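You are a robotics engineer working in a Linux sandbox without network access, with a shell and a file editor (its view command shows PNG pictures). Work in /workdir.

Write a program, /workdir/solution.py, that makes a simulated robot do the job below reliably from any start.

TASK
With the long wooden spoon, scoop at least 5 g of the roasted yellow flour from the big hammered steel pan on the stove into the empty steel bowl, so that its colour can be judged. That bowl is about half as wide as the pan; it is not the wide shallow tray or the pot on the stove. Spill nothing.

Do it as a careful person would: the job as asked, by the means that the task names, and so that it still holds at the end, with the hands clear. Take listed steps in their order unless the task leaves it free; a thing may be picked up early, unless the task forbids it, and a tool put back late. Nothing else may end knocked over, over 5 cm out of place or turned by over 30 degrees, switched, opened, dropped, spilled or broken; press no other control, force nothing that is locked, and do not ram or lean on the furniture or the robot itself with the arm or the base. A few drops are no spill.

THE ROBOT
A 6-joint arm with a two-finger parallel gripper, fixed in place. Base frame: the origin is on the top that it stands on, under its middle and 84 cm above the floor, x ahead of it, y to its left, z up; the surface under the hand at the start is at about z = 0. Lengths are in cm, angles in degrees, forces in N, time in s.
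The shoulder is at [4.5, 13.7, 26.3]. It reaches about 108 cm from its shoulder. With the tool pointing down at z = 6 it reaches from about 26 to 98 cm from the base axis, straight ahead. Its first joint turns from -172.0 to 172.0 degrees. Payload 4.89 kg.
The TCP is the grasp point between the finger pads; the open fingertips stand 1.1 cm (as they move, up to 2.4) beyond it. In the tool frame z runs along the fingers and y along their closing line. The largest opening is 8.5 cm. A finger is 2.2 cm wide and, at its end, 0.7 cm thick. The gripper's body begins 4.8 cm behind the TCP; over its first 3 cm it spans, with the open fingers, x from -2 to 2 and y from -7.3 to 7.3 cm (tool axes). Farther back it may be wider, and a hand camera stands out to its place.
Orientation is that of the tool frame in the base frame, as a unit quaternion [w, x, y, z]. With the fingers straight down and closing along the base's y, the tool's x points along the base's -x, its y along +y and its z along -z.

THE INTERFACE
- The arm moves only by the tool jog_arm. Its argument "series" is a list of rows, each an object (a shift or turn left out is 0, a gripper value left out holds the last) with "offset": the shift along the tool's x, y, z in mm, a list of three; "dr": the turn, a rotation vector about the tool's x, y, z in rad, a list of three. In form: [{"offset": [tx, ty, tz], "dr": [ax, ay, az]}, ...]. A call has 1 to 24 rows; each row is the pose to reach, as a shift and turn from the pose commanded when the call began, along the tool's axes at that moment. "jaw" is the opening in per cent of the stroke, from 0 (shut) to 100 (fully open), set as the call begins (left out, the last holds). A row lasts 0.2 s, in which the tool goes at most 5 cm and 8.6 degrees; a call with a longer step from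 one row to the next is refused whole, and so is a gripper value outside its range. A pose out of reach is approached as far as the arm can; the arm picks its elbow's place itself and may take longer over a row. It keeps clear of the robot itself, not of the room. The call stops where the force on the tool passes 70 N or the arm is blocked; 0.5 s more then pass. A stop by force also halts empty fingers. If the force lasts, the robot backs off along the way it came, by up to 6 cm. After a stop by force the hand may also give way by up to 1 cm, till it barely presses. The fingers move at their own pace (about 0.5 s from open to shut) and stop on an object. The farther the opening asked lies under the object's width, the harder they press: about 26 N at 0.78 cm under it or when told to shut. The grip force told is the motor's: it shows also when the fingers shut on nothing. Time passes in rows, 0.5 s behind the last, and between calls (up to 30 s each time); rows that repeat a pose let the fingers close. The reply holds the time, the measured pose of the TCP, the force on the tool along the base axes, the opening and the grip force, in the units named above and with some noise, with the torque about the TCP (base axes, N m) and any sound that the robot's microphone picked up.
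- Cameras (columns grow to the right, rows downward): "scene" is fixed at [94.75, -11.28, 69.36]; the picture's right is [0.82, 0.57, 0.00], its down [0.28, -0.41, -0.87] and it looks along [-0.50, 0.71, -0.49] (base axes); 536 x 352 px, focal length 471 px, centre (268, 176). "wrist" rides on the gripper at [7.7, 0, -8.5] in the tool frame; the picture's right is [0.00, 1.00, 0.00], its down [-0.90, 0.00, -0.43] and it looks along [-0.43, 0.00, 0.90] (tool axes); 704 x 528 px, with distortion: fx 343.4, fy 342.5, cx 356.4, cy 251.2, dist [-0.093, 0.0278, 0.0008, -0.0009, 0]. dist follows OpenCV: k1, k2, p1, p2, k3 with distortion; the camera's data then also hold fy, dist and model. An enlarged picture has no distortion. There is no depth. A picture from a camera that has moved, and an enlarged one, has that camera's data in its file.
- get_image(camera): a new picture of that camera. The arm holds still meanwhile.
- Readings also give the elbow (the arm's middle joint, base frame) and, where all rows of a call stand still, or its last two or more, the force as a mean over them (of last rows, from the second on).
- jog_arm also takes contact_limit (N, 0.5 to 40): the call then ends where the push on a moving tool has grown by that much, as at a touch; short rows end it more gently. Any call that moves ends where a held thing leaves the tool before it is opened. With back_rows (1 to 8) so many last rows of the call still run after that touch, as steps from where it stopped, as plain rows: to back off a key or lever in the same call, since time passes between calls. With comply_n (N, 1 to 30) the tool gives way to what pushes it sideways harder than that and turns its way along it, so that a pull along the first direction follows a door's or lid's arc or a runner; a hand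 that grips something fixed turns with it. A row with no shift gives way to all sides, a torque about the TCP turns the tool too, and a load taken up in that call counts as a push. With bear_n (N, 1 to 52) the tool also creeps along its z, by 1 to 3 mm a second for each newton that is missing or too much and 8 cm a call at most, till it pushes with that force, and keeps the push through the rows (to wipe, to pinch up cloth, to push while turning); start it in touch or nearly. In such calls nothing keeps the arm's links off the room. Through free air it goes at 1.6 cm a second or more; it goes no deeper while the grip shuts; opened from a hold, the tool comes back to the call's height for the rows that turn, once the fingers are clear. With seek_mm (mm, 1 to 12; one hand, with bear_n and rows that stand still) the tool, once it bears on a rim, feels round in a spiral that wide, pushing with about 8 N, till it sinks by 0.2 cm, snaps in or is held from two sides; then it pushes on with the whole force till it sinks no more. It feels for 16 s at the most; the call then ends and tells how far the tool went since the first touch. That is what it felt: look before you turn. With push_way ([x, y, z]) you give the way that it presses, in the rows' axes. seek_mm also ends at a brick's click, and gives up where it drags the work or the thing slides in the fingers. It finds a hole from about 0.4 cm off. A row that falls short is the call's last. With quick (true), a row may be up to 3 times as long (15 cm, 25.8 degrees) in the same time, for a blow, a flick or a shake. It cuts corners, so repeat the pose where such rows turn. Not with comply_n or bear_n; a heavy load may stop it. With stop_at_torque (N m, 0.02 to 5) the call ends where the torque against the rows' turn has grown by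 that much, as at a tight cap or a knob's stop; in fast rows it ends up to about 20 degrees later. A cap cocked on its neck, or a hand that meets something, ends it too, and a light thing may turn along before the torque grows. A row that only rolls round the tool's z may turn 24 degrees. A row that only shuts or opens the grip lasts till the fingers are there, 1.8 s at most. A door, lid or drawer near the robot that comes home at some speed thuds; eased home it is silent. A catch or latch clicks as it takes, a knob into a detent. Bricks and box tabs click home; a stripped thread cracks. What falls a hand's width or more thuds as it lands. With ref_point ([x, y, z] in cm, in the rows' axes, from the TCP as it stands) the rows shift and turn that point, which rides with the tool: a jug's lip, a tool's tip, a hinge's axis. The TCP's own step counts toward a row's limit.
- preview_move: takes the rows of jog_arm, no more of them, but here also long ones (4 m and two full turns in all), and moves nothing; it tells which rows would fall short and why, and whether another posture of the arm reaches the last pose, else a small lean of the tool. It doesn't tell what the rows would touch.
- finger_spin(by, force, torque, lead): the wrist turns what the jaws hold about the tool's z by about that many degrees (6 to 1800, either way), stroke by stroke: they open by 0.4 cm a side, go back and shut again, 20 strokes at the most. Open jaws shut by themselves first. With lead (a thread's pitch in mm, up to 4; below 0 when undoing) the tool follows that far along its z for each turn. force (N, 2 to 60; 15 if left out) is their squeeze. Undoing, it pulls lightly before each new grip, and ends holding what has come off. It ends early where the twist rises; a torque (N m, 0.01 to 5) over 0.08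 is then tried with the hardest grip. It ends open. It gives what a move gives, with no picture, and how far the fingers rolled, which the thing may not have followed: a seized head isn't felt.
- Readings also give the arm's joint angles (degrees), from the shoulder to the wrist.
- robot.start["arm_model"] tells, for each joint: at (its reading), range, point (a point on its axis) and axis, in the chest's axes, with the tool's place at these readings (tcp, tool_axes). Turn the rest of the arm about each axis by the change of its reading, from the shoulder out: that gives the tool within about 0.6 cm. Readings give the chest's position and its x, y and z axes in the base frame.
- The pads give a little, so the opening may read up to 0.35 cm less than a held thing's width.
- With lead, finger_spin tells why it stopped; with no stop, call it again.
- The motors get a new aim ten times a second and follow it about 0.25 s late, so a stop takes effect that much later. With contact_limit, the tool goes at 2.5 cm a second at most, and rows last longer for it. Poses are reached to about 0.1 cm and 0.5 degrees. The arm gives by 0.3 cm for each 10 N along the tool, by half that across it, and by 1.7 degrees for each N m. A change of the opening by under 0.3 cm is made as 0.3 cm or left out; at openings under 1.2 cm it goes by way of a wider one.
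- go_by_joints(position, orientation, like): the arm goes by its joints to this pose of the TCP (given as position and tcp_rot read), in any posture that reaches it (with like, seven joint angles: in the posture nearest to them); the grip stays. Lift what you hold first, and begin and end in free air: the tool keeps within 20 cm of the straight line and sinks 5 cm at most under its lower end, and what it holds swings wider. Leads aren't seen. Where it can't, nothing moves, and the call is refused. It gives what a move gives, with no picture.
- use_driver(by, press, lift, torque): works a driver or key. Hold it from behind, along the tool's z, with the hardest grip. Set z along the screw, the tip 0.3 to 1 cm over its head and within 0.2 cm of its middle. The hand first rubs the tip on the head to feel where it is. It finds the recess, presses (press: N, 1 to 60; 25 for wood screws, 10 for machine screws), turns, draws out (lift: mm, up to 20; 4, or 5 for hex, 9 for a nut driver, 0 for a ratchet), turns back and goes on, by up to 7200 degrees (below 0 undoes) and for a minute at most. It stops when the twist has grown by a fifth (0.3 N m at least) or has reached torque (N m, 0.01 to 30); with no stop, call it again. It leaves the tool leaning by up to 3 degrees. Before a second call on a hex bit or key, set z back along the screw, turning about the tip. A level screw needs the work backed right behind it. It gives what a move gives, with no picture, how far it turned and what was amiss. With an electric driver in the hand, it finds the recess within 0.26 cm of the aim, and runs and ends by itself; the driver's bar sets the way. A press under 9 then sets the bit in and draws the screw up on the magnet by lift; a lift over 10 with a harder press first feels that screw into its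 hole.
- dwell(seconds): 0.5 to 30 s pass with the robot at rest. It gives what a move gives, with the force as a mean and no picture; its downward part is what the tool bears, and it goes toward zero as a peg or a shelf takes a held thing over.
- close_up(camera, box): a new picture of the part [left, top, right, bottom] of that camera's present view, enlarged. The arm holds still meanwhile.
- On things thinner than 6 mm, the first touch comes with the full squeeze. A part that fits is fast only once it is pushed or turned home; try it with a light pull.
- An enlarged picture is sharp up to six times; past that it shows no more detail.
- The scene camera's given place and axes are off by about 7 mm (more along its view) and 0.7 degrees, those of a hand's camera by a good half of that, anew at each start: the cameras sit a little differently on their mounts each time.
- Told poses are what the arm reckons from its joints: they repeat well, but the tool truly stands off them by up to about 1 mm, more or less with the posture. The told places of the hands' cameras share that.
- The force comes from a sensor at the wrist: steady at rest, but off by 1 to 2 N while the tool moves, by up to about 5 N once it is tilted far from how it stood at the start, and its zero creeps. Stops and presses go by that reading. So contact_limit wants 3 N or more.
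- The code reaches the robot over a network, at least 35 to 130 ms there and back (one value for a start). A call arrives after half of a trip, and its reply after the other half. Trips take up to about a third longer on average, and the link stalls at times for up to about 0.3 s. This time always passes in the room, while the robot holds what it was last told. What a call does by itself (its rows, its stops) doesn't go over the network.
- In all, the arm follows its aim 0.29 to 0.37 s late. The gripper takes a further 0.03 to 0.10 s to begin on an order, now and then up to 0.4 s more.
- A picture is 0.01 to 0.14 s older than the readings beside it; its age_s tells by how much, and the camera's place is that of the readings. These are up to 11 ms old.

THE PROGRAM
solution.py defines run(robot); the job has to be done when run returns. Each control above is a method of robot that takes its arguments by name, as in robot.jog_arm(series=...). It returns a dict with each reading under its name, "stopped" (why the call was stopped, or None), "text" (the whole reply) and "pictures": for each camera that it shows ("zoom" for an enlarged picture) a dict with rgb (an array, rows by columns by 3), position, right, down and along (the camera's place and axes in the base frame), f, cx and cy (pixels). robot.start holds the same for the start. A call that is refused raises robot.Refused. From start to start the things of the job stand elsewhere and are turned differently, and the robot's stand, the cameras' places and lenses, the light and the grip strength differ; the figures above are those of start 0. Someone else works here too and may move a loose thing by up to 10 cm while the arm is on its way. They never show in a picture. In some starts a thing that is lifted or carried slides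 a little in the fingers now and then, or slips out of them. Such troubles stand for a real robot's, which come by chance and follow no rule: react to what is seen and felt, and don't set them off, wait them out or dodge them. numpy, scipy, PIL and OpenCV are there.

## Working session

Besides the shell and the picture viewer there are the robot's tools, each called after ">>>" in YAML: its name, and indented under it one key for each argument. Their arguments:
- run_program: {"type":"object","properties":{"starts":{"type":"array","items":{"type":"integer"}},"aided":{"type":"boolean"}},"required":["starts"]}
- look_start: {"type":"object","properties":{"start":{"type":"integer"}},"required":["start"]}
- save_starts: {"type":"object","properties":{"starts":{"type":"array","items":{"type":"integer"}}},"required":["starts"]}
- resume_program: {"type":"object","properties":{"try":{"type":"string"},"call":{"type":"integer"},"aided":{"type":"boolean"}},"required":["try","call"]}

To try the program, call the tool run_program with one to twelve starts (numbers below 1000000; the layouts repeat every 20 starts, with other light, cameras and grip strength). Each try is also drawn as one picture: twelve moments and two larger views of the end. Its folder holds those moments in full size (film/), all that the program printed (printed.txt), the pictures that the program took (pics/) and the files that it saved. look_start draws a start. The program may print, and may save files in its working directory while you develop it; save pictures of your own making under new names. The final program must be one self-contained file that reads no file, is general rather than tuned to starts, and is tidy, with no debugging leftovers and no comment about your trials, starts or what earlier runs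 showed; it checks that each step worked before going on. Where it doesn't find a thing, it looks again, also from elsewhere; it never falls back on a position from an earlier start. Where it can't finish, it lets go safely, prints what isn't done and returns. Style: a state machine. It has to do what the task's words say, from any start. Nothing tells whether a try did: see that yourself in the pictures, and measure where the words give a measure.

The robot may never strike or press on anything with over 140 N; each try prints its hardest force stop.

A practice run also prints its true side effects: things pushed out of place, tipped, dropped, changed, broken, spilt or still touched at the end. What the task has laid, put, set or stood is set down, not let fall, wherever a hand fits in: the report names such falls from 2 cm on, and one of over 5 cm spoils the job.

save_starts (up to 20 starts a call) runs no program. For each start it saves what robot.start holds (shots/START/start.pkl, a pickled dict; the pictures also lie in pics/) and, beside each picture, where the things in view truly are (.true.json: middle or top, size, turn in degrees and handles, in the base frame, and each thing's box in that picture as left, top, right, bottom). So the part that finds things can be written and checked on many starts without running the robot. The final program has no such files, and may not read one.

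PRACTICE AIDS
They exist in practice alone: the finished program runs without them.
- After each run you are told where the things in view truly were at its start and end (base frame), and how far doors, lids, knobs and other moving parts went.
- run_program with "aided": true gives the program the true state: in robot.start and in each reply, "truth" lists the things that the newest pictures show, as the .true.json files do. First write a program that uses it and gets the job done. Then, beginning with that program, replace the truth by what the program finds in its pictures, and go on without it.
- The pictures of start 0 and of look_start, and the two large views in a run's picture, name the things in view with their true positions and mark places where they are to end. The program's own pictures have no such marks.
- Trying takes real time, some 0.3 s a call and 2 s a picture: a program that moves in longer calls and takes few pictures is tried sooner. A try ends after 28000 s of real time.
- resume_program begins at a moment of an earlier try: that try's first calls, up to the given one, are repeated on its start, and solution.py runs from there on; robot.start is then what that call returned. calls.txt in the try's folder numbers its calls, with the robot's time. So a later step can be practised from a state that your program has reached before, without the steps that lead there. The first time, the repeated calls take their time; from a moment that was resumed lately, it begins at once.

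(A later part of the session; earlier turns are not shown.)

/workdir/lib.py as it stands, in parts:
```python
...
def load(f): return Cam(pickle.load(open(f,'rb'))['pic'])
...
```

View /workdir/v/a.png

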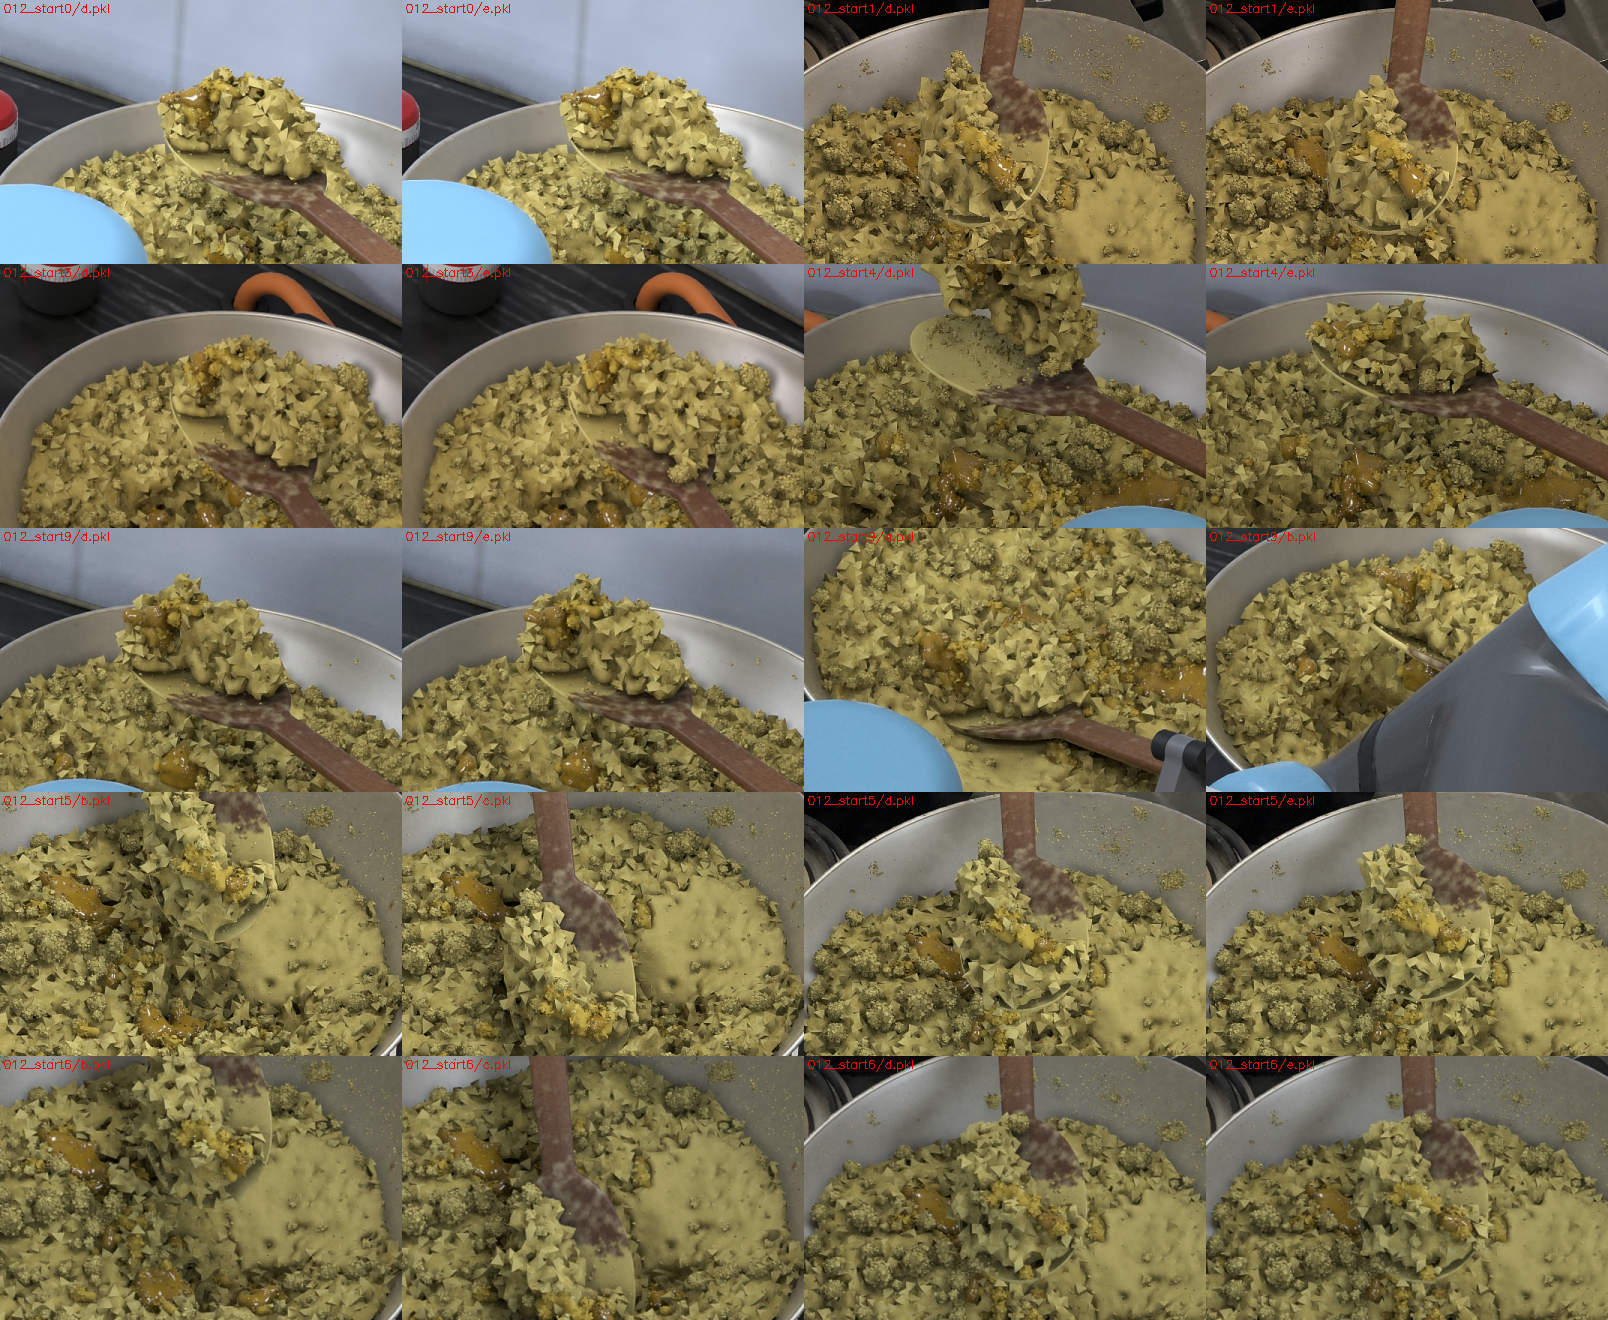

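```bash
cd /workdir; ls; cat lib.py; cat spy.py; cat ex5.py
```

```text
ex1.py
ex2.py
ex3.py
ex4.py
ex5.py
ex6.py
ex7.py
lib.py
mont.py
pics
pk.py
runs
shots
solution.py
spy.py
start0
t.py
tab.py
v
import numpy as np, cv2, pickle
from scipy.spatial.transform import Rotation as Rot, Slerp

def q2R(q): return Rot.from_quat([q[1],q[2],q[3],q[0]]).as_matrix()
def R2q(R):
    q=Rot.from_matrix(R).as_quat(); return [float(q[3]),float(q[0]),float(q[1]),float(q[2])]
def unit(v):
    v=np.asarray(v,float); return v/np.linalg.norm(v)
def rot(axis,deg): return Rot.from_rotvec(unit(axis)*np.radians(deg)).as_matrix()
DOWN=np.diag([-1.,1.,-1.])
CAM_P=np.array([7.7,0,-8.5]); CAM_A=unit([-0.43,0,0.903])

class Arm:
    def __init__(s,robot):
        s.r=robot; s.take(robot.start); s.log=[]
    def take(s,rep):
        s.rep=rep; s.p=np.array(rep['position'],float); s.R=q2R(rep['tcp_rot']); return rep
    def rows(s,poses):
        return [dict(offset=(s.R.T@(p-s.p)*10).tolist(),dr=Rot.from_matrix(s.R.T@R).as_rotvec().tolist()) for p,R in poses]
    def path(s,way,step=4.0,turn=7.0):
        out=[]; p0,R0=s.p,s.R
        for p,R in way:
            p=np.asarray(p,float); rv=Rot.from_matrix(R0.T@R).as_rotvec()
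            n=max(1,int(np.ceil(max(np.linalg.norm(p-p0)/step,np.degrees(np.linalg.norm(rv))/turn))))
            for k in range(1,n+1):
                out.append((p0+(p-p0)*k/n,R0@Rot.from_rotvec(rv*k/n).as_matrix()))
            p0,R0=p,R
        return out
    def run(s,poses,**kw):
        for i in range(0,len(poses),24):
            rep=s.take(s.r.jog_arm(series=s.rows(poses[i:i+24]),**kw))
            if rep['stopped']: print('stopped',rep['stopped']); break
        return rep
    def go(s,p,R=None,step=4.0,turn=7.0,**kw):
        return s.run(s.path([(p,s.R if R is None else R)],step,turn),**kw)
    def look_pose(s,target,dist,yaw=0,pitch=0):
        R=rot([0,0,1],yaw)@rot([0,1,0],25.5+pitch)@DOWN
        return np.asarray(target,float)-R@CAM_A*dist-R@CAM_P,R
    def shot(s,name,cam='wrist',box=None):
        rep=s.r.get_image(camera=cam) if box is None else s.r.close_up(camera=cam,box=box)
        pic=list(rep['pictures'].values())[0]
        pickle.dump(dict(pic=pic,p=s.p,R=s.R,truth=rep.get('truth')),open(name+'.pkl','wb'))
        return pic

class Cam:
    def __init__(s,pic):
        s.rgb=np.ascontiguousarray(pic['rgb']); s.p=np.array(pic['position'],float)
        M=np.array([pic['right'],pic['down'],pic['along']],float); U,_,V=np.linalg.svd(M); s.M=U@V
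        s.K=np.array([[pic['f'],0,pic['cx']],[0,pic.get('fy',pic['f']),pic['cy']],[0,0,1.]])
        s.dist=np.array(pic.get('dist',np.zeros(5)),float)
    def px(s,P):
        c=(np.atleast_2d(P)-s.p)@s.M.T
        x,y=c[:,0]/c[:,2],c[:,1]/c[:,2]; r2=x*x+y*y; k1,k2,p1,p2,k3=s.dist
        g=1+r2*(k1+r2*(k2+r2*k3))
        xd=x*g+2*p1*x*y+p2*(r2+2*x*x); yd=y*g+p1*(r2+2*y*y)+2*p2*x*y
        return np.c_[xd*s.K[0,0]+s.K[0,2],yd*s.K[1,1]+s.K[1,2]]
    def ray(s,uv):
        n=cv2.undistortPoints(np.asarray(uv,float).reshape(-1,1,2),s.K,s.dist).reshape(-1,2)
        d=np.c_[n,np.ones(len(n))]@s.M
        return d/np.linalg.norm(d,axis=1,keepdims=True)
    def on_z(s,uv,z):
        d=s.ray(uv); return s.p+d*((z-s.p[2])/d[:,2])[:,None]
def tri(obs):
    A=np.zeros((3,3)); b=np.zeros(3)
    for c,uv in obs:
        d=c.ray(uv)[0]; M=np.eye(3)-np.outer(d,d); A+=M; b+=M@c.p
    P=np.linalg.solve(A,b)
    return P,[np.round(c.px(P)[0]-uv,1) for c,uv in obs]
def load(f): return Cam(pickle.load(open(f,'rb'))['pic'])
def frame(yaw,pitch,roll=0):
    return rot([0,0,1],yaw)@rot([0,1,0],-pitch)@rot([1,0,0],roll)
def zoom_on(a,name,P,half,cam='scene'):
    c=a.scene; u,v=c.px(P)[0]; d=np.linalg.norm(np.asarray(P)-c.p); w=half*c.K[0,0]/d; h=w*352/536
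    u=np.clip(u,w,536-w); v=np.clip(v,h,352-h)
    return a.shot(name,'scene',[int(u-w),int(v-h),int(u+w),int(v+h)])
def tell(tag,rep):
    sp=[t for t in rep.get('truth',[]) if t['name']=='wooden spoon']
    print(tag,rep['time_s'],rep['position'],'F',rep['contact_force'],'T',rep['ft_torque'],'w',rep['gripper_width'],rep['grip_force'],rep['joint angles'],rep['stopped'],[ {k:v for k,v in s.items() if k not in('name','size','box')} for s in sp])
    for l in rep['text'].split('\n'):
        if l.split(':')[0] not in ('time_s','position','tcp_rot','contact_force','ft_torque','gripper_width','grip_force','joint angles','elbow','chest position','chest axes',"joints allow a turn about the tool's z of"): print('    >>',l[:300])
class Kin:
    def __init__(s,start):
        m=start['arm_model']; s.idx=[i for i,ax in enumerate(m['axis']) if np.linalg.norm(ax)>0.5]
        C=np.array(start['chest position'],float)
        s.q0=np.array(m['at'])[s.idx]; s.rng=np.array(m['range'])[s.idx]
        s.pt=np.array(m['point'])[s.idx]+C; s.ax=np.array([unit(m['axis'][i]) for i in s.idx])
        s.tcp=np.array(m['tcp'])+C; s.Rt=np.array(m['tool_axes']).T
    def fk(s,q):
        R=np.eye(3); t=np.zeros(3); P=[];A=[]
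        for k in range(6):
            P.append(R@s.pt[k]+t); A.append(R@s.ax[k])
            Rk=Rot.from_rotvec(s.ax[k]*np.radians(q[k]-s.q0[k])).as_matrix()
            t=t+R@(s.pt[k]-Rk@s.pt[k]); R=R@Rk
        return R@s.tcp+t,R@s.Rt,np.array(P),np.array(A)
    def ik(s,p,R,q):
        q=np.array(q,float)
        for _ in range(60):
            pt,Rt,P,A=s.fk(q)
            e=np.r_[p-pt,30*Rot.from_matrix(R@Rt.T).as_rotvec()]
            if np.linalg.norm(e)<0.02: return q,True
            J=np.r_[np.cross(A,pt-P).T,30*A.T]
            dq=np.degrees(J.T@np.linalg.solve(J@J.T+0.5*np.eye(6),e))
            q=q+dq*min(1,15/np.abs(dq).max())
        return q,False
G=np.array([[1,0,0],[0,0,1],[0,-1,0]])
class Spy:
    def __init__(s,r): s.r=r; s.start=r.start; s.last={}; s.n=0; s.held=False; s.rel=None; s.see(r.start,'start')
    def see(s,rep,nm):
        if 'tcp_rot' in rep: s.pose=rep
        else: rep={**s.pose,'truth':rep.get('truth',[]),'text':'','stopped':None}
        for t in rep.get('truth',[]):
            if 'size' not in t or t['name'] in('black pan support',): continue
            c=np.array(t['centre'])
            if t['name']=='wooden spoon' and s.held:
                R=q2R(rep['tcp_rot']); rel=R.T@(c-rep['position']); ax=R.T@frame(t['yaw'],t['tilt'])[:,0]
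                if s.rel is None or np.linalg.norm(rel-s.rel)>0.3:
                    print('  inhand',s.n,rep['time_s'],rel.round(1),ax.round(2),'w',rep['gripper_width'],'tcp',rep['position']); s.rel=rel
            elif t['name'] in s.last and np.linalg.norm(c-s.last[t['name']])>0.25:
                print('  MOVED',s.n,nm,rep['time_s'],t['name'],s.last[t['name']],c,t['yaw'],t['tilt'],'tcp',rep['position'])
            s.last[t['name']]=c
        if rep.get('stopped'): print('  STOP',s.n,rep['time_s'],rep['stopped'],rep['position'],rep['gripper_width'])
        for l in rep['text'].split('\n'):
            if 'sound' in l or 'reach' in l or 'heard' in l: print('  >>',s.n,l[:200])
    def __getattr__(s,nm):
        def f(**kw):
            rep=getattr(s.r,nm)(**kw); s.n+=1; s.see(rep,nm); return rep
        return f
G=np.array([[1,0,0],[0,0,1],[0,-1,0]])
class Spy:
    def __init__(s,r): s.r=r; s.start=r.start; s.last={}; s.n=0; s.held=False; s.rel=None; s.see(r.start,'start')
    def see(s,rep,nm):
        if 'tcp_rot' in rep: s.pose=rep
        else: rep={**s.pose,'truth':rep.get('truth',[]),'text':'','stopped':None}
        for t in rep.get('truth',[]):
            if 'size' not in t or t['name'] in('black pan support',): continue
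            c=np.array(t['centre'])
            if t['name']=='wooden spoon' and s.held:
                R=q2R(rep['tcp_rot']); rel=R.T@(c-rep['position']); ax=R.T@frame(t['yaw'],t['tilt'])[:,0]
                if s.rel is None or np.linalg.norm(rel-s.rel)>0.3:
                    print('  inhand',s.n,rep['time_s'],rel.round(1),ax.round(2),'w',rep['gripper_width'],'tcp',rep['position']); s.rel=rel
            elif t['name'] in s.last and np.linalg.norm(c-s.last[t['name']])>0.25:
                print('  MOVED',s.n,nm,rep['time_s'],t['name'],s.last[t['name']],c,t['yaw'],t['tilt'],'tcp',rep['position'])
            s.last[t['name']]=c
        if rep.get('stopped'): print('  STOP',s.n,rep['time_s'],rep['stopped'],rep['position'],rep['gripper_width'])
        for l in rep['text'].split('\n'):
            if 'sound' in l or 'reach' in l or 'heard' in l: print('  >>',s.n,l[:200])
    def __getattr__(s,nm):
        def f(**kw):
            rep=getattr(s.r,nm)(**kw); s.n+=1; s.see(rep,nm); return rep
        return f
def run(robot):
    robot=Spy(robot)
    a=Arm(robot); a.scene=Cam(robot.start['pictures']['scene']); K=Kin(robot.start)
    T=robot.last
    pan=T['hammered steel kadhai pan']; bowl=T['large steel bowl']
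    a.go([a.p[0],a.p[1],max(a.p[2],42)])
    a.go([bowl[0]+2,bowl[1]-3,42],rot([0,1,0],15)@DOWN); a.shot('v0')
    a.go([pan[0]-7,pan[1]-3,44],DOWN); a.shot('v1')
    a.go([pan[0]-3,pan[1]-25,40],DOWN); a.shot('v2'); a.shot('sv','scene')
    c=T['wooden spoon']; S=frame(-26,22)
    def pose(h,yaw,pitch,roll=0):
        S=frame(yaw,pitch,roll); return np.asarray(h)+S[:,0]*20.5,S@G
    def goh(h,yaw,pitch,roll=0,step=1.0,turn=2.0):
        return a.go(*pose(h,yaw,pitch,roll),step=step,turn=turn)
    head=c-12*S[:,0]
    p,R=pose(head,-26,22)
    p0=p-R[:,2]*12+[0,0,14]
    q,ok=K.ik(p0,R,[0,35,90,35,-27,68])
    a.take(robot.go_by_joints(position=p0.tolist(),orientation=R2q(R),like=np.insert(q,2,0).tolist()))
    a.go(p-R[:,2]*9,R,jaw=60); a.shot('pre')
    a.go(p,R,step=2)
    a.run([(a.p,a.R)]*4,jaw=0); robot.held=True; a.shot('shut')
    goh(head+[0,0,4],-26,14,step=0.6)
    goh(head+[0,0,10],-26,0,step=0.6); zoom_on(a,'load',head+[0,0,10],10); a.shot('sl','scene')
    bowl=T['large steel bowl']
    goh([(bowl[0]+head[0])/2,(bowl[1]+head[1])/2,25],-33,0); a.shot('sm','scene')
    bowl=T['large steel bowl']
    goh([bowl[0],bowl[1],22],-40,0)
    bowl=T['large steel bowl']
    goh([bowl[0],bowl[1],10],-40,0); a.shot('sb','scene'); a.shot('wb')
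    bowl=T['large steel bowl']; u=frame(-40,0)[:,0]
    goh([bowl[0],bowl[1],7.5]+u*1.0,-40,25)
    goh([bowl[0],bowl[1],7]+u*2.2,-40,45)
    goh([bowl[0],bowl[1],7.5]+u*1.7,-40,62)
    goh([bowl[0],bowl[1],13],-40,10,turn=5)
    goh([bowl[0],bowl[1],25],-40,0,step=3)
    goh(head+[0,0,12],-26,0,step=3)
    goh(head+S[:,0]*3+[0,0,4],-26,22,turn=4)
    goh(head+[0,0,0.5],-26,21,step=0.5); tell('down',a.rep)
    robot.held=False
    a.run([(a.p,a.R)]*4,jaw=60)
    a.go(a.p-a.R[:,2]*10,step=2); a.shot('post')
    a.go(a.p+[0,0,14])
    R=rot([0,1,0],15)@DOWN; p0=np.array([bowl[0]+2,bowl[1],36])
    q,ok=K.ik(p0,R,K.q0)
    a.take(robot.go_by_joints(position=p0.tolist(),orientation=R2q(R),like=np.insert(q,2,0).tolist())); a.shot('chk')
```

```bash
cd /workdir; cat ex7.py; cat pk.py; ls runs; ls runs/008_start1; ls runs/012_start4; cat shots/0/pics/*.true.json | head -c 3000
```

```text
def run(robot):
    a=Arm(robot); a.scene=Cam(robot.start['pictures']['scene']); K=Kin(robot.start)
    T={t['name']:np.array(t['centre']) for t in robot.start['truth']}
    key=tuple(np.round(robot.start['position'][:2]).astype(int))
    import glob
    V={(54,19):0,(55,33):1,(46,4):2,(6,48):3,(36,43):4,(38,22):5,(32,35):6,(49,2):7,(60,3):8,(25,39):9}[key]
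    c=T['wooden spoon']; S=frame(-26,22); u=frame(-26,0)[:,0]; v=frame(-26,0)[:,1]; Z=np.array([0,0,1.])
    def pose(h,yaw,pitch,roll=0):
        S=frame(yaw,pitch,roll); return np.asarray(h)+S[:,0]*20.5,S@G
    def goh(h,pitch,roll=0,step=0.4,turn=1.5,yaw=-26):
        rep=a.go(*pose(h,yaw,pitch,roll),step=step,turn=turn); print('  ',np.round(h,1),pitch,roll,np.round(np.array(rep['contact_force'])-F0,1)); return rep
    head=c-12*S[:,0]+0.35*S[:,2]
    p,R=pose(head,-26,22)
    p0=p-R[:,2]*12+[0,0,14]
    q,ok=K.ik(p0,R,[0,35,90,35,-27,68])
    a.go([a.p[0],a.p[1],max(a.p[2],42)]); a.go([c[0]-10,30,40])
    a.take(robot.go_by_joints(position=p0.tolist(),orientation=R2q(R),like=np.insert(q,2,0).tolist()))
    a.go(p-R[:,2]*9,R,jaw=45)
    a.go(p,R,step=2); F0=np.array(a.run([(p,R)]*3,jaw=20)['contact_force'])
    print('V',V,'shut',np.array(a.run([(p,R)]*4,jaw=0)['contact_force'])-F0)
    zoom_on(a,'a',head+[0,0,2],10)
    goh(head+0.6*Z,22,step=0.1)
    if V in (0,):
        goh(head+4*Z,12)
    elif V in (1,2):
        goh(head+0.6*Z+3*S[:,0],22); goh(head+5*Z+3*u,10)
    elif V in (3,):
        goh(head+0.6*Z+4.5*S[:,0],22); goh(head+5*Z+4*u,10)
    elif V in (4,):
        goh(head+1.2*Z-2.5*v,22); goh(head+4*Z-2.5*v,10)
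    elif V in (5,7):
        goh(head+0.6*Z+7*S[:,0],22); goh(head+7*Z+4*u,22); zoom_on(a,'b',head+[0,0,5],10)
        e=head+3*v; e[2]=20.5
        goh(e+3*u,25,step=1); goh(e-1.0*u-2.5*Z,25); zoom_on(a,'c',head+[0,0,5],10); goh(e-3*u-3*Z,15); goh(e-3*u,5)
    elif V in (6,8):
        goh(head+0.6*Z+7*S[:,0],22); goh(head+7*Z+4*u,22); zoom_on(a,'b',head+[0,0,5],10)
        e=head+3*v; e[2]=20.5
        goh(e+3*u,25,step=1); goh(e-2.0*u-3.5*Z,25); zoom_on(a,'c',head+[0,0,5],10); goh(e-3*u-3.5*Z,18); goh(e-3*u,5)
    elif V==9:
        goh(head+4*Z,12); goh(head+6*Z+2*v,5); goh(head+6*Z+2*v,5,-25); zoom_on(a,'b',head+[0,0,5],10)
    h=head+10*Z+2*v
    goh(h,0,step=0.6); zoom_on(a,'d',h,10)
    for pi,ro in ((0,-14),(0,14),(12,0),(-10,0),(0,0)): a.go(*pose(h,-26,pi,ro),step=1.5,turn=4)
    zoom_on(a,'e',h,10); a.shot('s','scene')
import sys,pickle,cv2,numpy as np,glob
# pk.py out cols scale crop(x0,y0,x1,y1|-) files...
out,cols,sc,crop=sys.argv[1],int(sys.argv[2]),float(sys.argv[3]),sys.argv[4]
ims=[]
for f in sys.argv[5:]:
    i=pickle.load(open(f,'rb'))['pic']['rgb'][:,:,::-1] if f.endswith('pkl') else cv2.imread(f)
    if crop!='-':
        x0,y0,x1,y1=map(int,crop.split(',')); i=i[y0:y1,x0:x1]
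    i=cv2.resize(np.ascontiguousarray(i),None,fx=sc,fy=sc,interpolation=cv2.INTER_AREA if sc<1 else cv2.INTER_CUBIC)
    cv2.putText(i,f.replace('runs/','').replace('pics/','')[-34:],(3,12),0,0.4,(0,0,255),1); ims.append(i)
h=max(i.shape[0] for i in ims); w=max(i.shape[1] for i in ims)
M=np.zeros(((len(ims)+cols-1)//cols*h,cols*w,3),np.uint8)
for k,i in enumerate(ims): M[k//cols*h:k//cols*h+i.shape[0],k%cols*w:k%cols*w+i.shape[1]]=i
cv2.imwrite(out,M)
002_start0
003_start0
004_start5
005_start5
006_start0
006_start1
006_start2
006_start3
006_start4
006_start6
006_start7
006_start8
007_start9
008_start0
008_start1
008_start14
008_start16
008_start2
008_start3
008_start4
008_start6
008_start7
008_start8
009_start1
010_start1
011_start1
012_start0
012_start1
012_start3
012_start4
012_start5
012_start6
012_start9
calls.txt
chk.pkl
film
film.png
load.pkl
pics
post.pkl
pre.pkl
printed.txt
sb.pkl
shut.pkl
sl.pkl
sm.pkl
solution.py
sv.pkl
v0.pkl
v1.pkl
v2.pkl
wb.pkl
a.pkl
calls.txt
d.pkl
e.pkl
film
film.png
pics
printed.txt
s.pkl
solution.py
{"time_s": 0.0, "things": [{"name": "wooden spoon", "centre": [72.8, 48.3, 18.8], "size": [33.2, 6.2, 1.2], "yaw": -26.0, "tilt": 22, "foot_top_z": [11.8, 25.8], "box": [317, 248, 458, 295]}, {"name": "hammered steel kadhai pan", "centre": [65.0, 55.0, 16.1], "size": [28.0, 28.0, 8.0], "yaw": 0.0, "tilt": 0, "foot_top_z": [12.1, 20.1], "box": [274, 184, 432, 283]}, {"name": "large steel bowl", "centre": [35.0, 46.0, 3.0], "size": [15.0, 14.6, 6.0], "yaw": 0.0, "tilt": 0, "foot_top_z": [0.0, 6.0], "box": [166, 228, 236, 289]}, {"name": "steel almond bowl", "centre": [41.5, 21.5, 2.0], "size": [8.6, 8.4, 4.0], "yaw": 0.0, "tilt": 0, "foot_top_z": [0.0, 4.0], "box": [107, 324, 159, 352]}, {"name": "pot tongs handle", "centre": [64.1, 31.0, 1.3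], "handles": [[59.4, 22.6, 1.4]], "moves": "turns", "axis": [-0.88, 0.48, 0.0], "pivot": [65.3, 33.1, 1.3], "now": -6.0, "shut_open": [-6.0, 35.0]}, {"name": "steel pot tongs", "centre": [62.8, 28.6, 1.6], "size": [24.3, 5.0, 3.6], "yaw": -119.0, "tilt": 1, "foot_top_z": [-0.3, 3.6]}, {"name": "steel cashew bowl", "centre": [30.5, 22.0, 2.0], "size": [8.6, 8.4, 4.0], "yaw": 0.0, "tilt": 0, "foot_top_z": [0.0, 4.0], "box": [72, 297, 122, 344]}]}{"time_s": 0.0, "things": [{"name": "wooden spoon", "centre": [72.8, 48.3, 18.8], "size": [33.2, 6.2, 1.2], "yaw": -26.0, "tilt": 22, "foot_top_z": [11.8, 25.8], "box": [594, 238, 665, 413]}, {"name": "hammered steel kadhai pan", "centre": [65.0, 55.0, 16.1], "size": [28.0, 28.0, 8.0], "yaw": 0.0, "tilt": 0, "foot_top_z": [12.1, 20.1], "box": [577, 166, 729, 406]}, {"name": "large steel bowl", "centre": [35.0, 46.0, 3.0], "size": [15.0, 14.6, 6.0], "yaw": 0.0, "tilt": 0, "foot_top_z": [0.0, 6.0], "box": [532, -29, 704, 57]}, {"name": "steel almond bowl", "centre": [41.5, 21.5, 2.0], "size": [8.6, 8.4, 4.0], "yaw": 0.0, "tilt": 0, "foot_top_z": [0.0, 4.0], "box": [335, -10, 417, 80]}, {"name": "pot tongs handle", "centre": [64.1, 31.0, 1.3], "handles": [[59.4, 22.6, 1.4]], "moves": "turns", "axis": [-0.88, 0.48, 0.0], "pivot": [65.3, 33.1, 1.3], "now": -6.0, "shut_open": [-6.0, 35.0], "box": [344, 170, 495, 260]}, {"name": "steel pot tongs", "centre": [62.8, 28.6, 1.6], "size": [24.3, 5.0, 3.6], "yaw": -119.0, "tilt": 1, "foot_top_z": [-0.3, 3.6], "box": [344, 169, 497, 263]}, {"name": "steel cashew bowl", "centre": [30.5, 22.0, 2.0], "size": [8.6, 8.4, 4.0], "yaw": 0.0, "tilt": 0, "foot_top_z": [0.0, 4.0], "box": [367, -33, 393, -29]}]}
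```

```bash
cd /workdir; python pk.py v/a.png 3 0.62 - runs/008_start{0,3,14}/v0.pkl runs/008_start{0,3,14}/v1.pkl runs/008_start{0,3,14}/v2.pkl; python pk.py v/b.png 3 0.62 - runs/008_start{0,3,14}/pre.pkl runs/008_start{0,3,14}/shut.pkl runs/008_start{0,3,14}/chk.pkl
```

```text
(no output)
```

View /workdir/v/a.png

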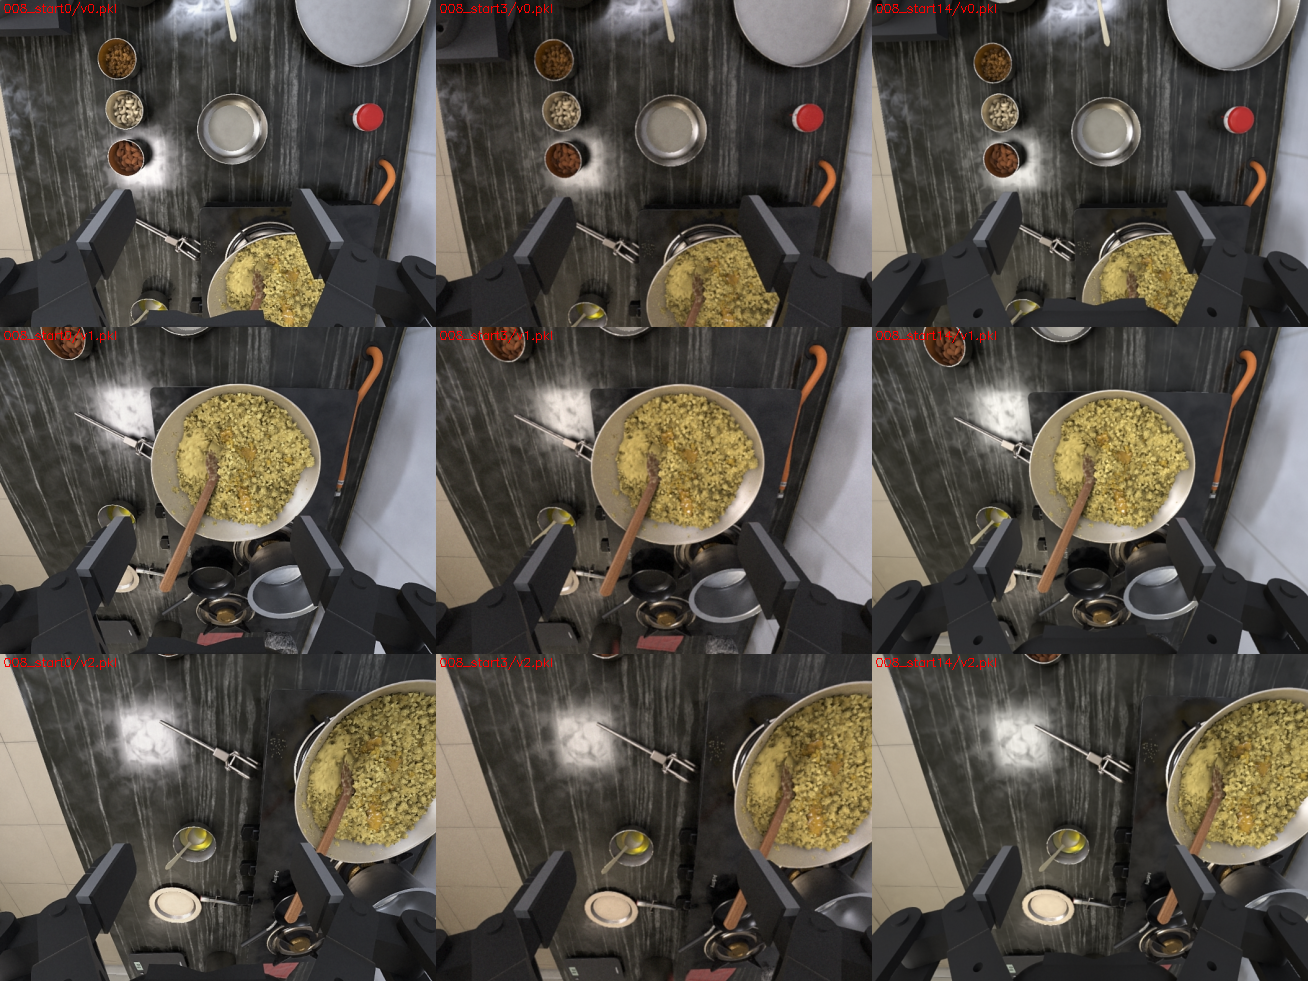

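View /workdir/v/b.png

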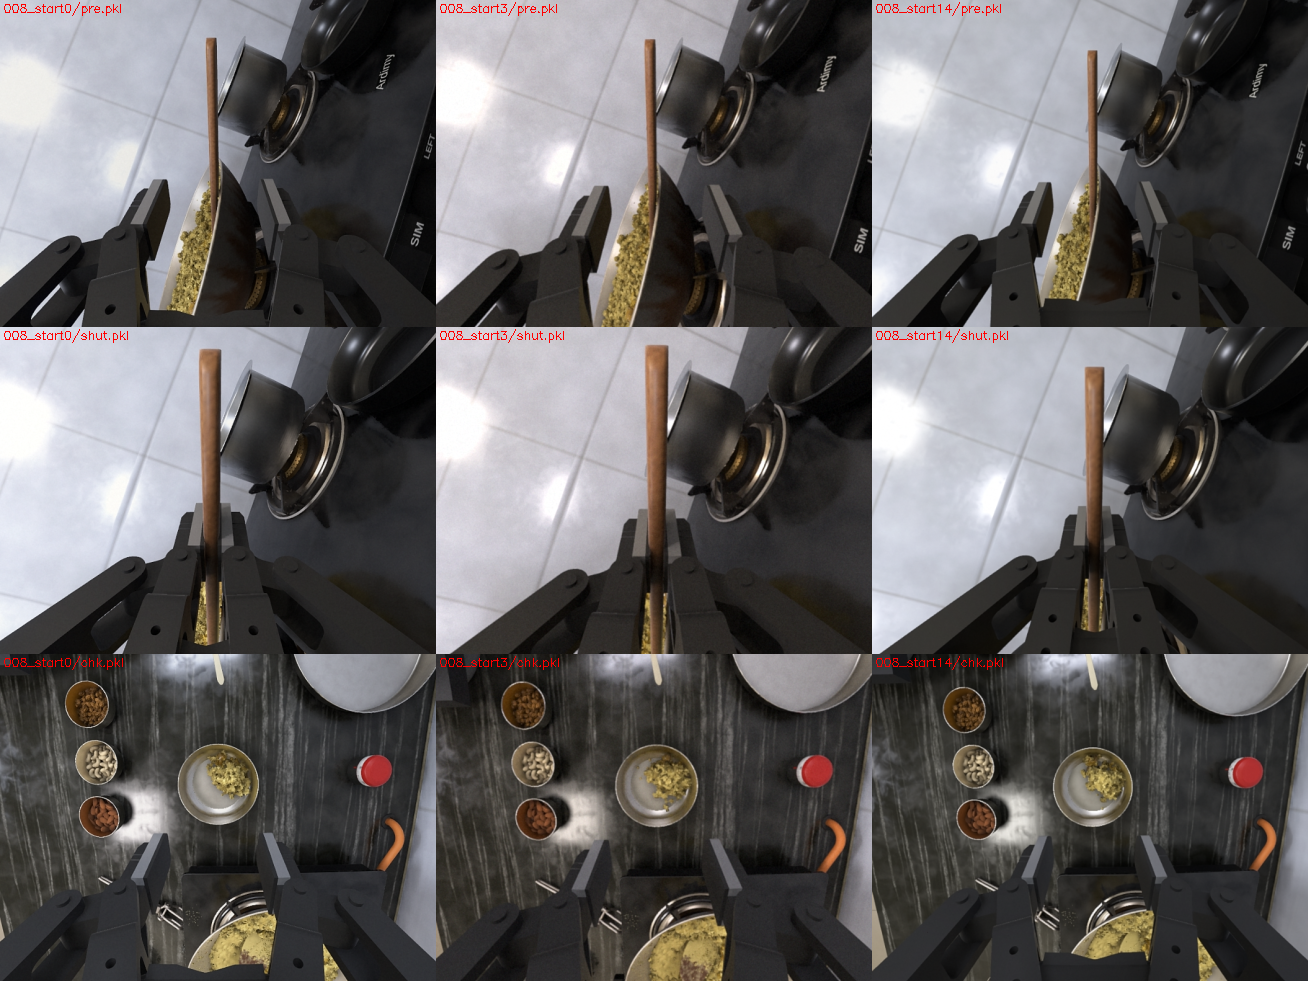

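```bash
cd /workdir; ls shots/0 shots/0/pics; python pk.py v/a.png 4 0.62 - $(for i in $(seq 0 19); do ls shots/$i/pics/*scene.png; done)
```

```text
shots/0:
pics
start.pkl

shots/0/pics:
000_scene.json
000_scene.png
000_scene.true.json
000_wrist.json
000_wrist.png
000_wrist.true.json
```

View /workdir/v/a.png

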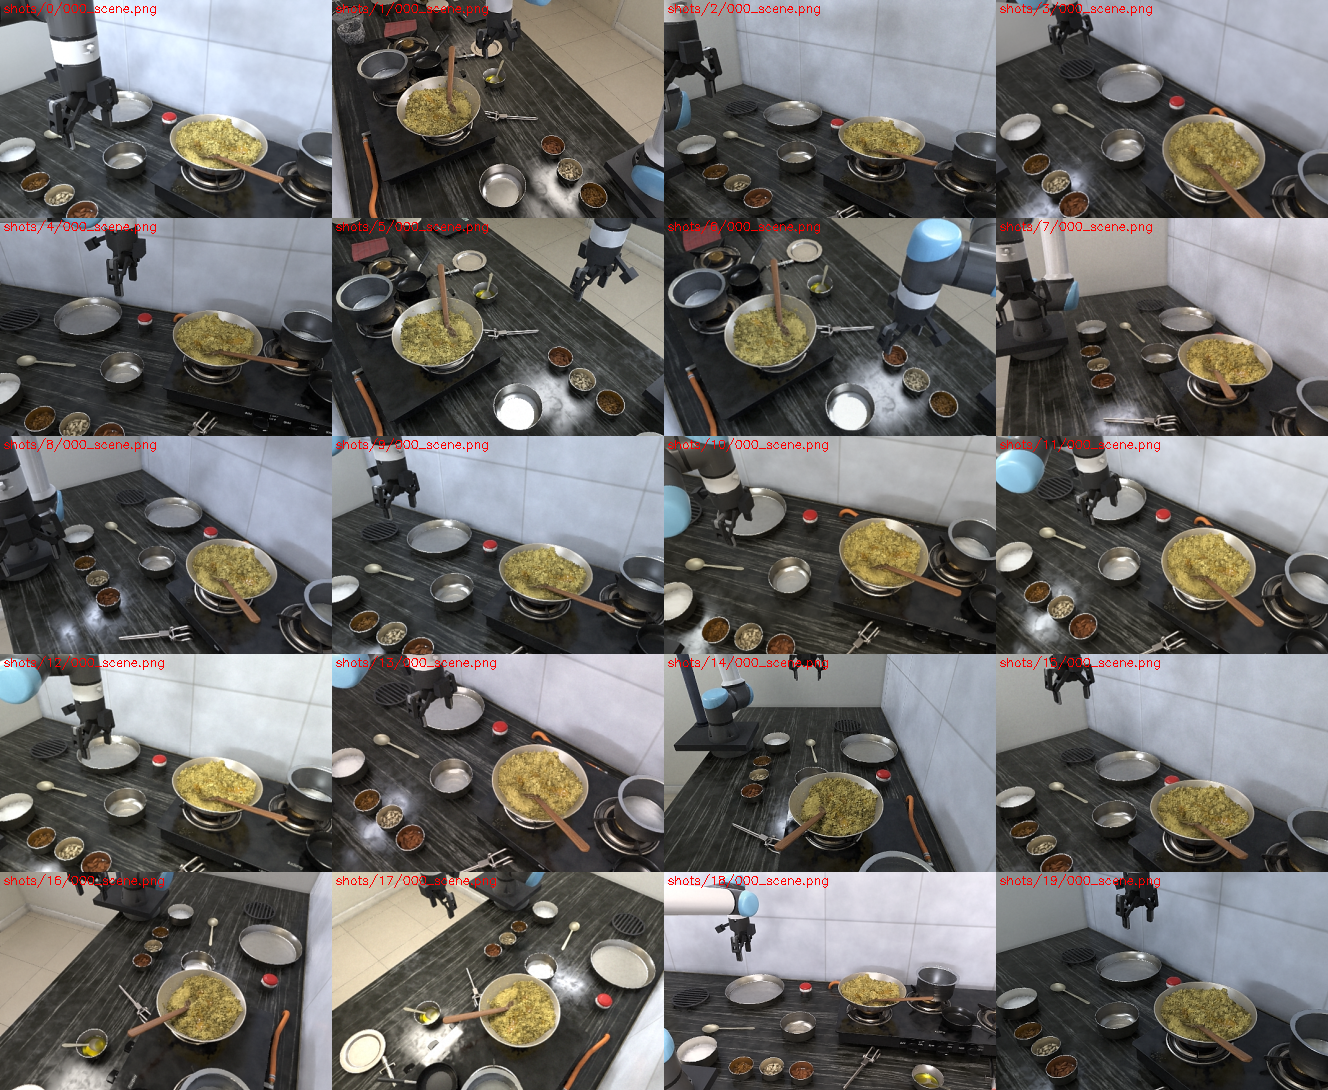

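```bash
cd /workdir; python pk.py v/a.png 4 0.62 - $(for i in 0 1 2 3 4 6 7 8 14 16; do echo runs/008_start$i/sl.pkl runs/008_start$i/sb.pkl; done); python - <<'E'
import json,glob
seen={}
for f in sorted(glob.glob('shots/*/pics/*.true.json')):
    for t in json.load(open(f))['things']:
        if t['name'] not in seen: seen[t['name']]=(t['centre'],t.get('size'),f.split('/')[1])
for k,v in seen.items(): print(k,v)
E
```

```text
wooden spoon ([72.8, 48.3, 18.8], [33.2, 6.2, 1.2], '0')
hammered steel kadhai pan ([65.0, 55.0, 16.1], [28.0, 28.0, 8.0], '0')
large steel bowl ([35.0, 46.0, 3.0], [15.0, 14.6, 6.0], '0')
steel almond bowl ([41.5, 21.5, 2.0], [8.6, 8.4, 4.0], '0')
pot tongs handle ([64.1, 31.0, 1.3], None, '0')
steel pot tongs ([62.8, 28.6, 1.6], [24.3, 5.0, 3.6], '0')
steel cashew bowl ([30.5, 22.0, 2.0], [8.6, 8.4, 4.0], '0')
black pan support ([54.7, 54.2, 10.3], [22.6, 22.6, 3.5], '1')
left gas knob ([71.7, 37.7, 4.9], None, '1')
steel ghee spoon ([77.0, 21.1, 3.5], [14.1, 4.7, 1.0], '1')
steel ghee bowl ([75.3, 23.9, 2.4], [10.6, 10.3, 4.8], '1')
middle gas knob ([82.6, 37.7, 4.9], None, '1')
steel raisin bowl ([19.5, 21.0, 2.0], [8.6, 8.4, 4.0], '10')
steel sugar bowl ([1.0, 25.0, 3.1], [14.0, 13.6, 6.2], '10')
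big steel spoon ([4.0, 44.3, 0.2], [22.6, 5.6, 1.3], '10')
wide steel mixing tray ([6.0, 74.0, 2.0], [29.6, 29.2, 4.1], '18')
dial ([32.0, 77.0, 4.8], None, '18')
kitchen timer ([27.0, 77.0, 1.7], [6.2, 6.2, 3.4], '19')
```

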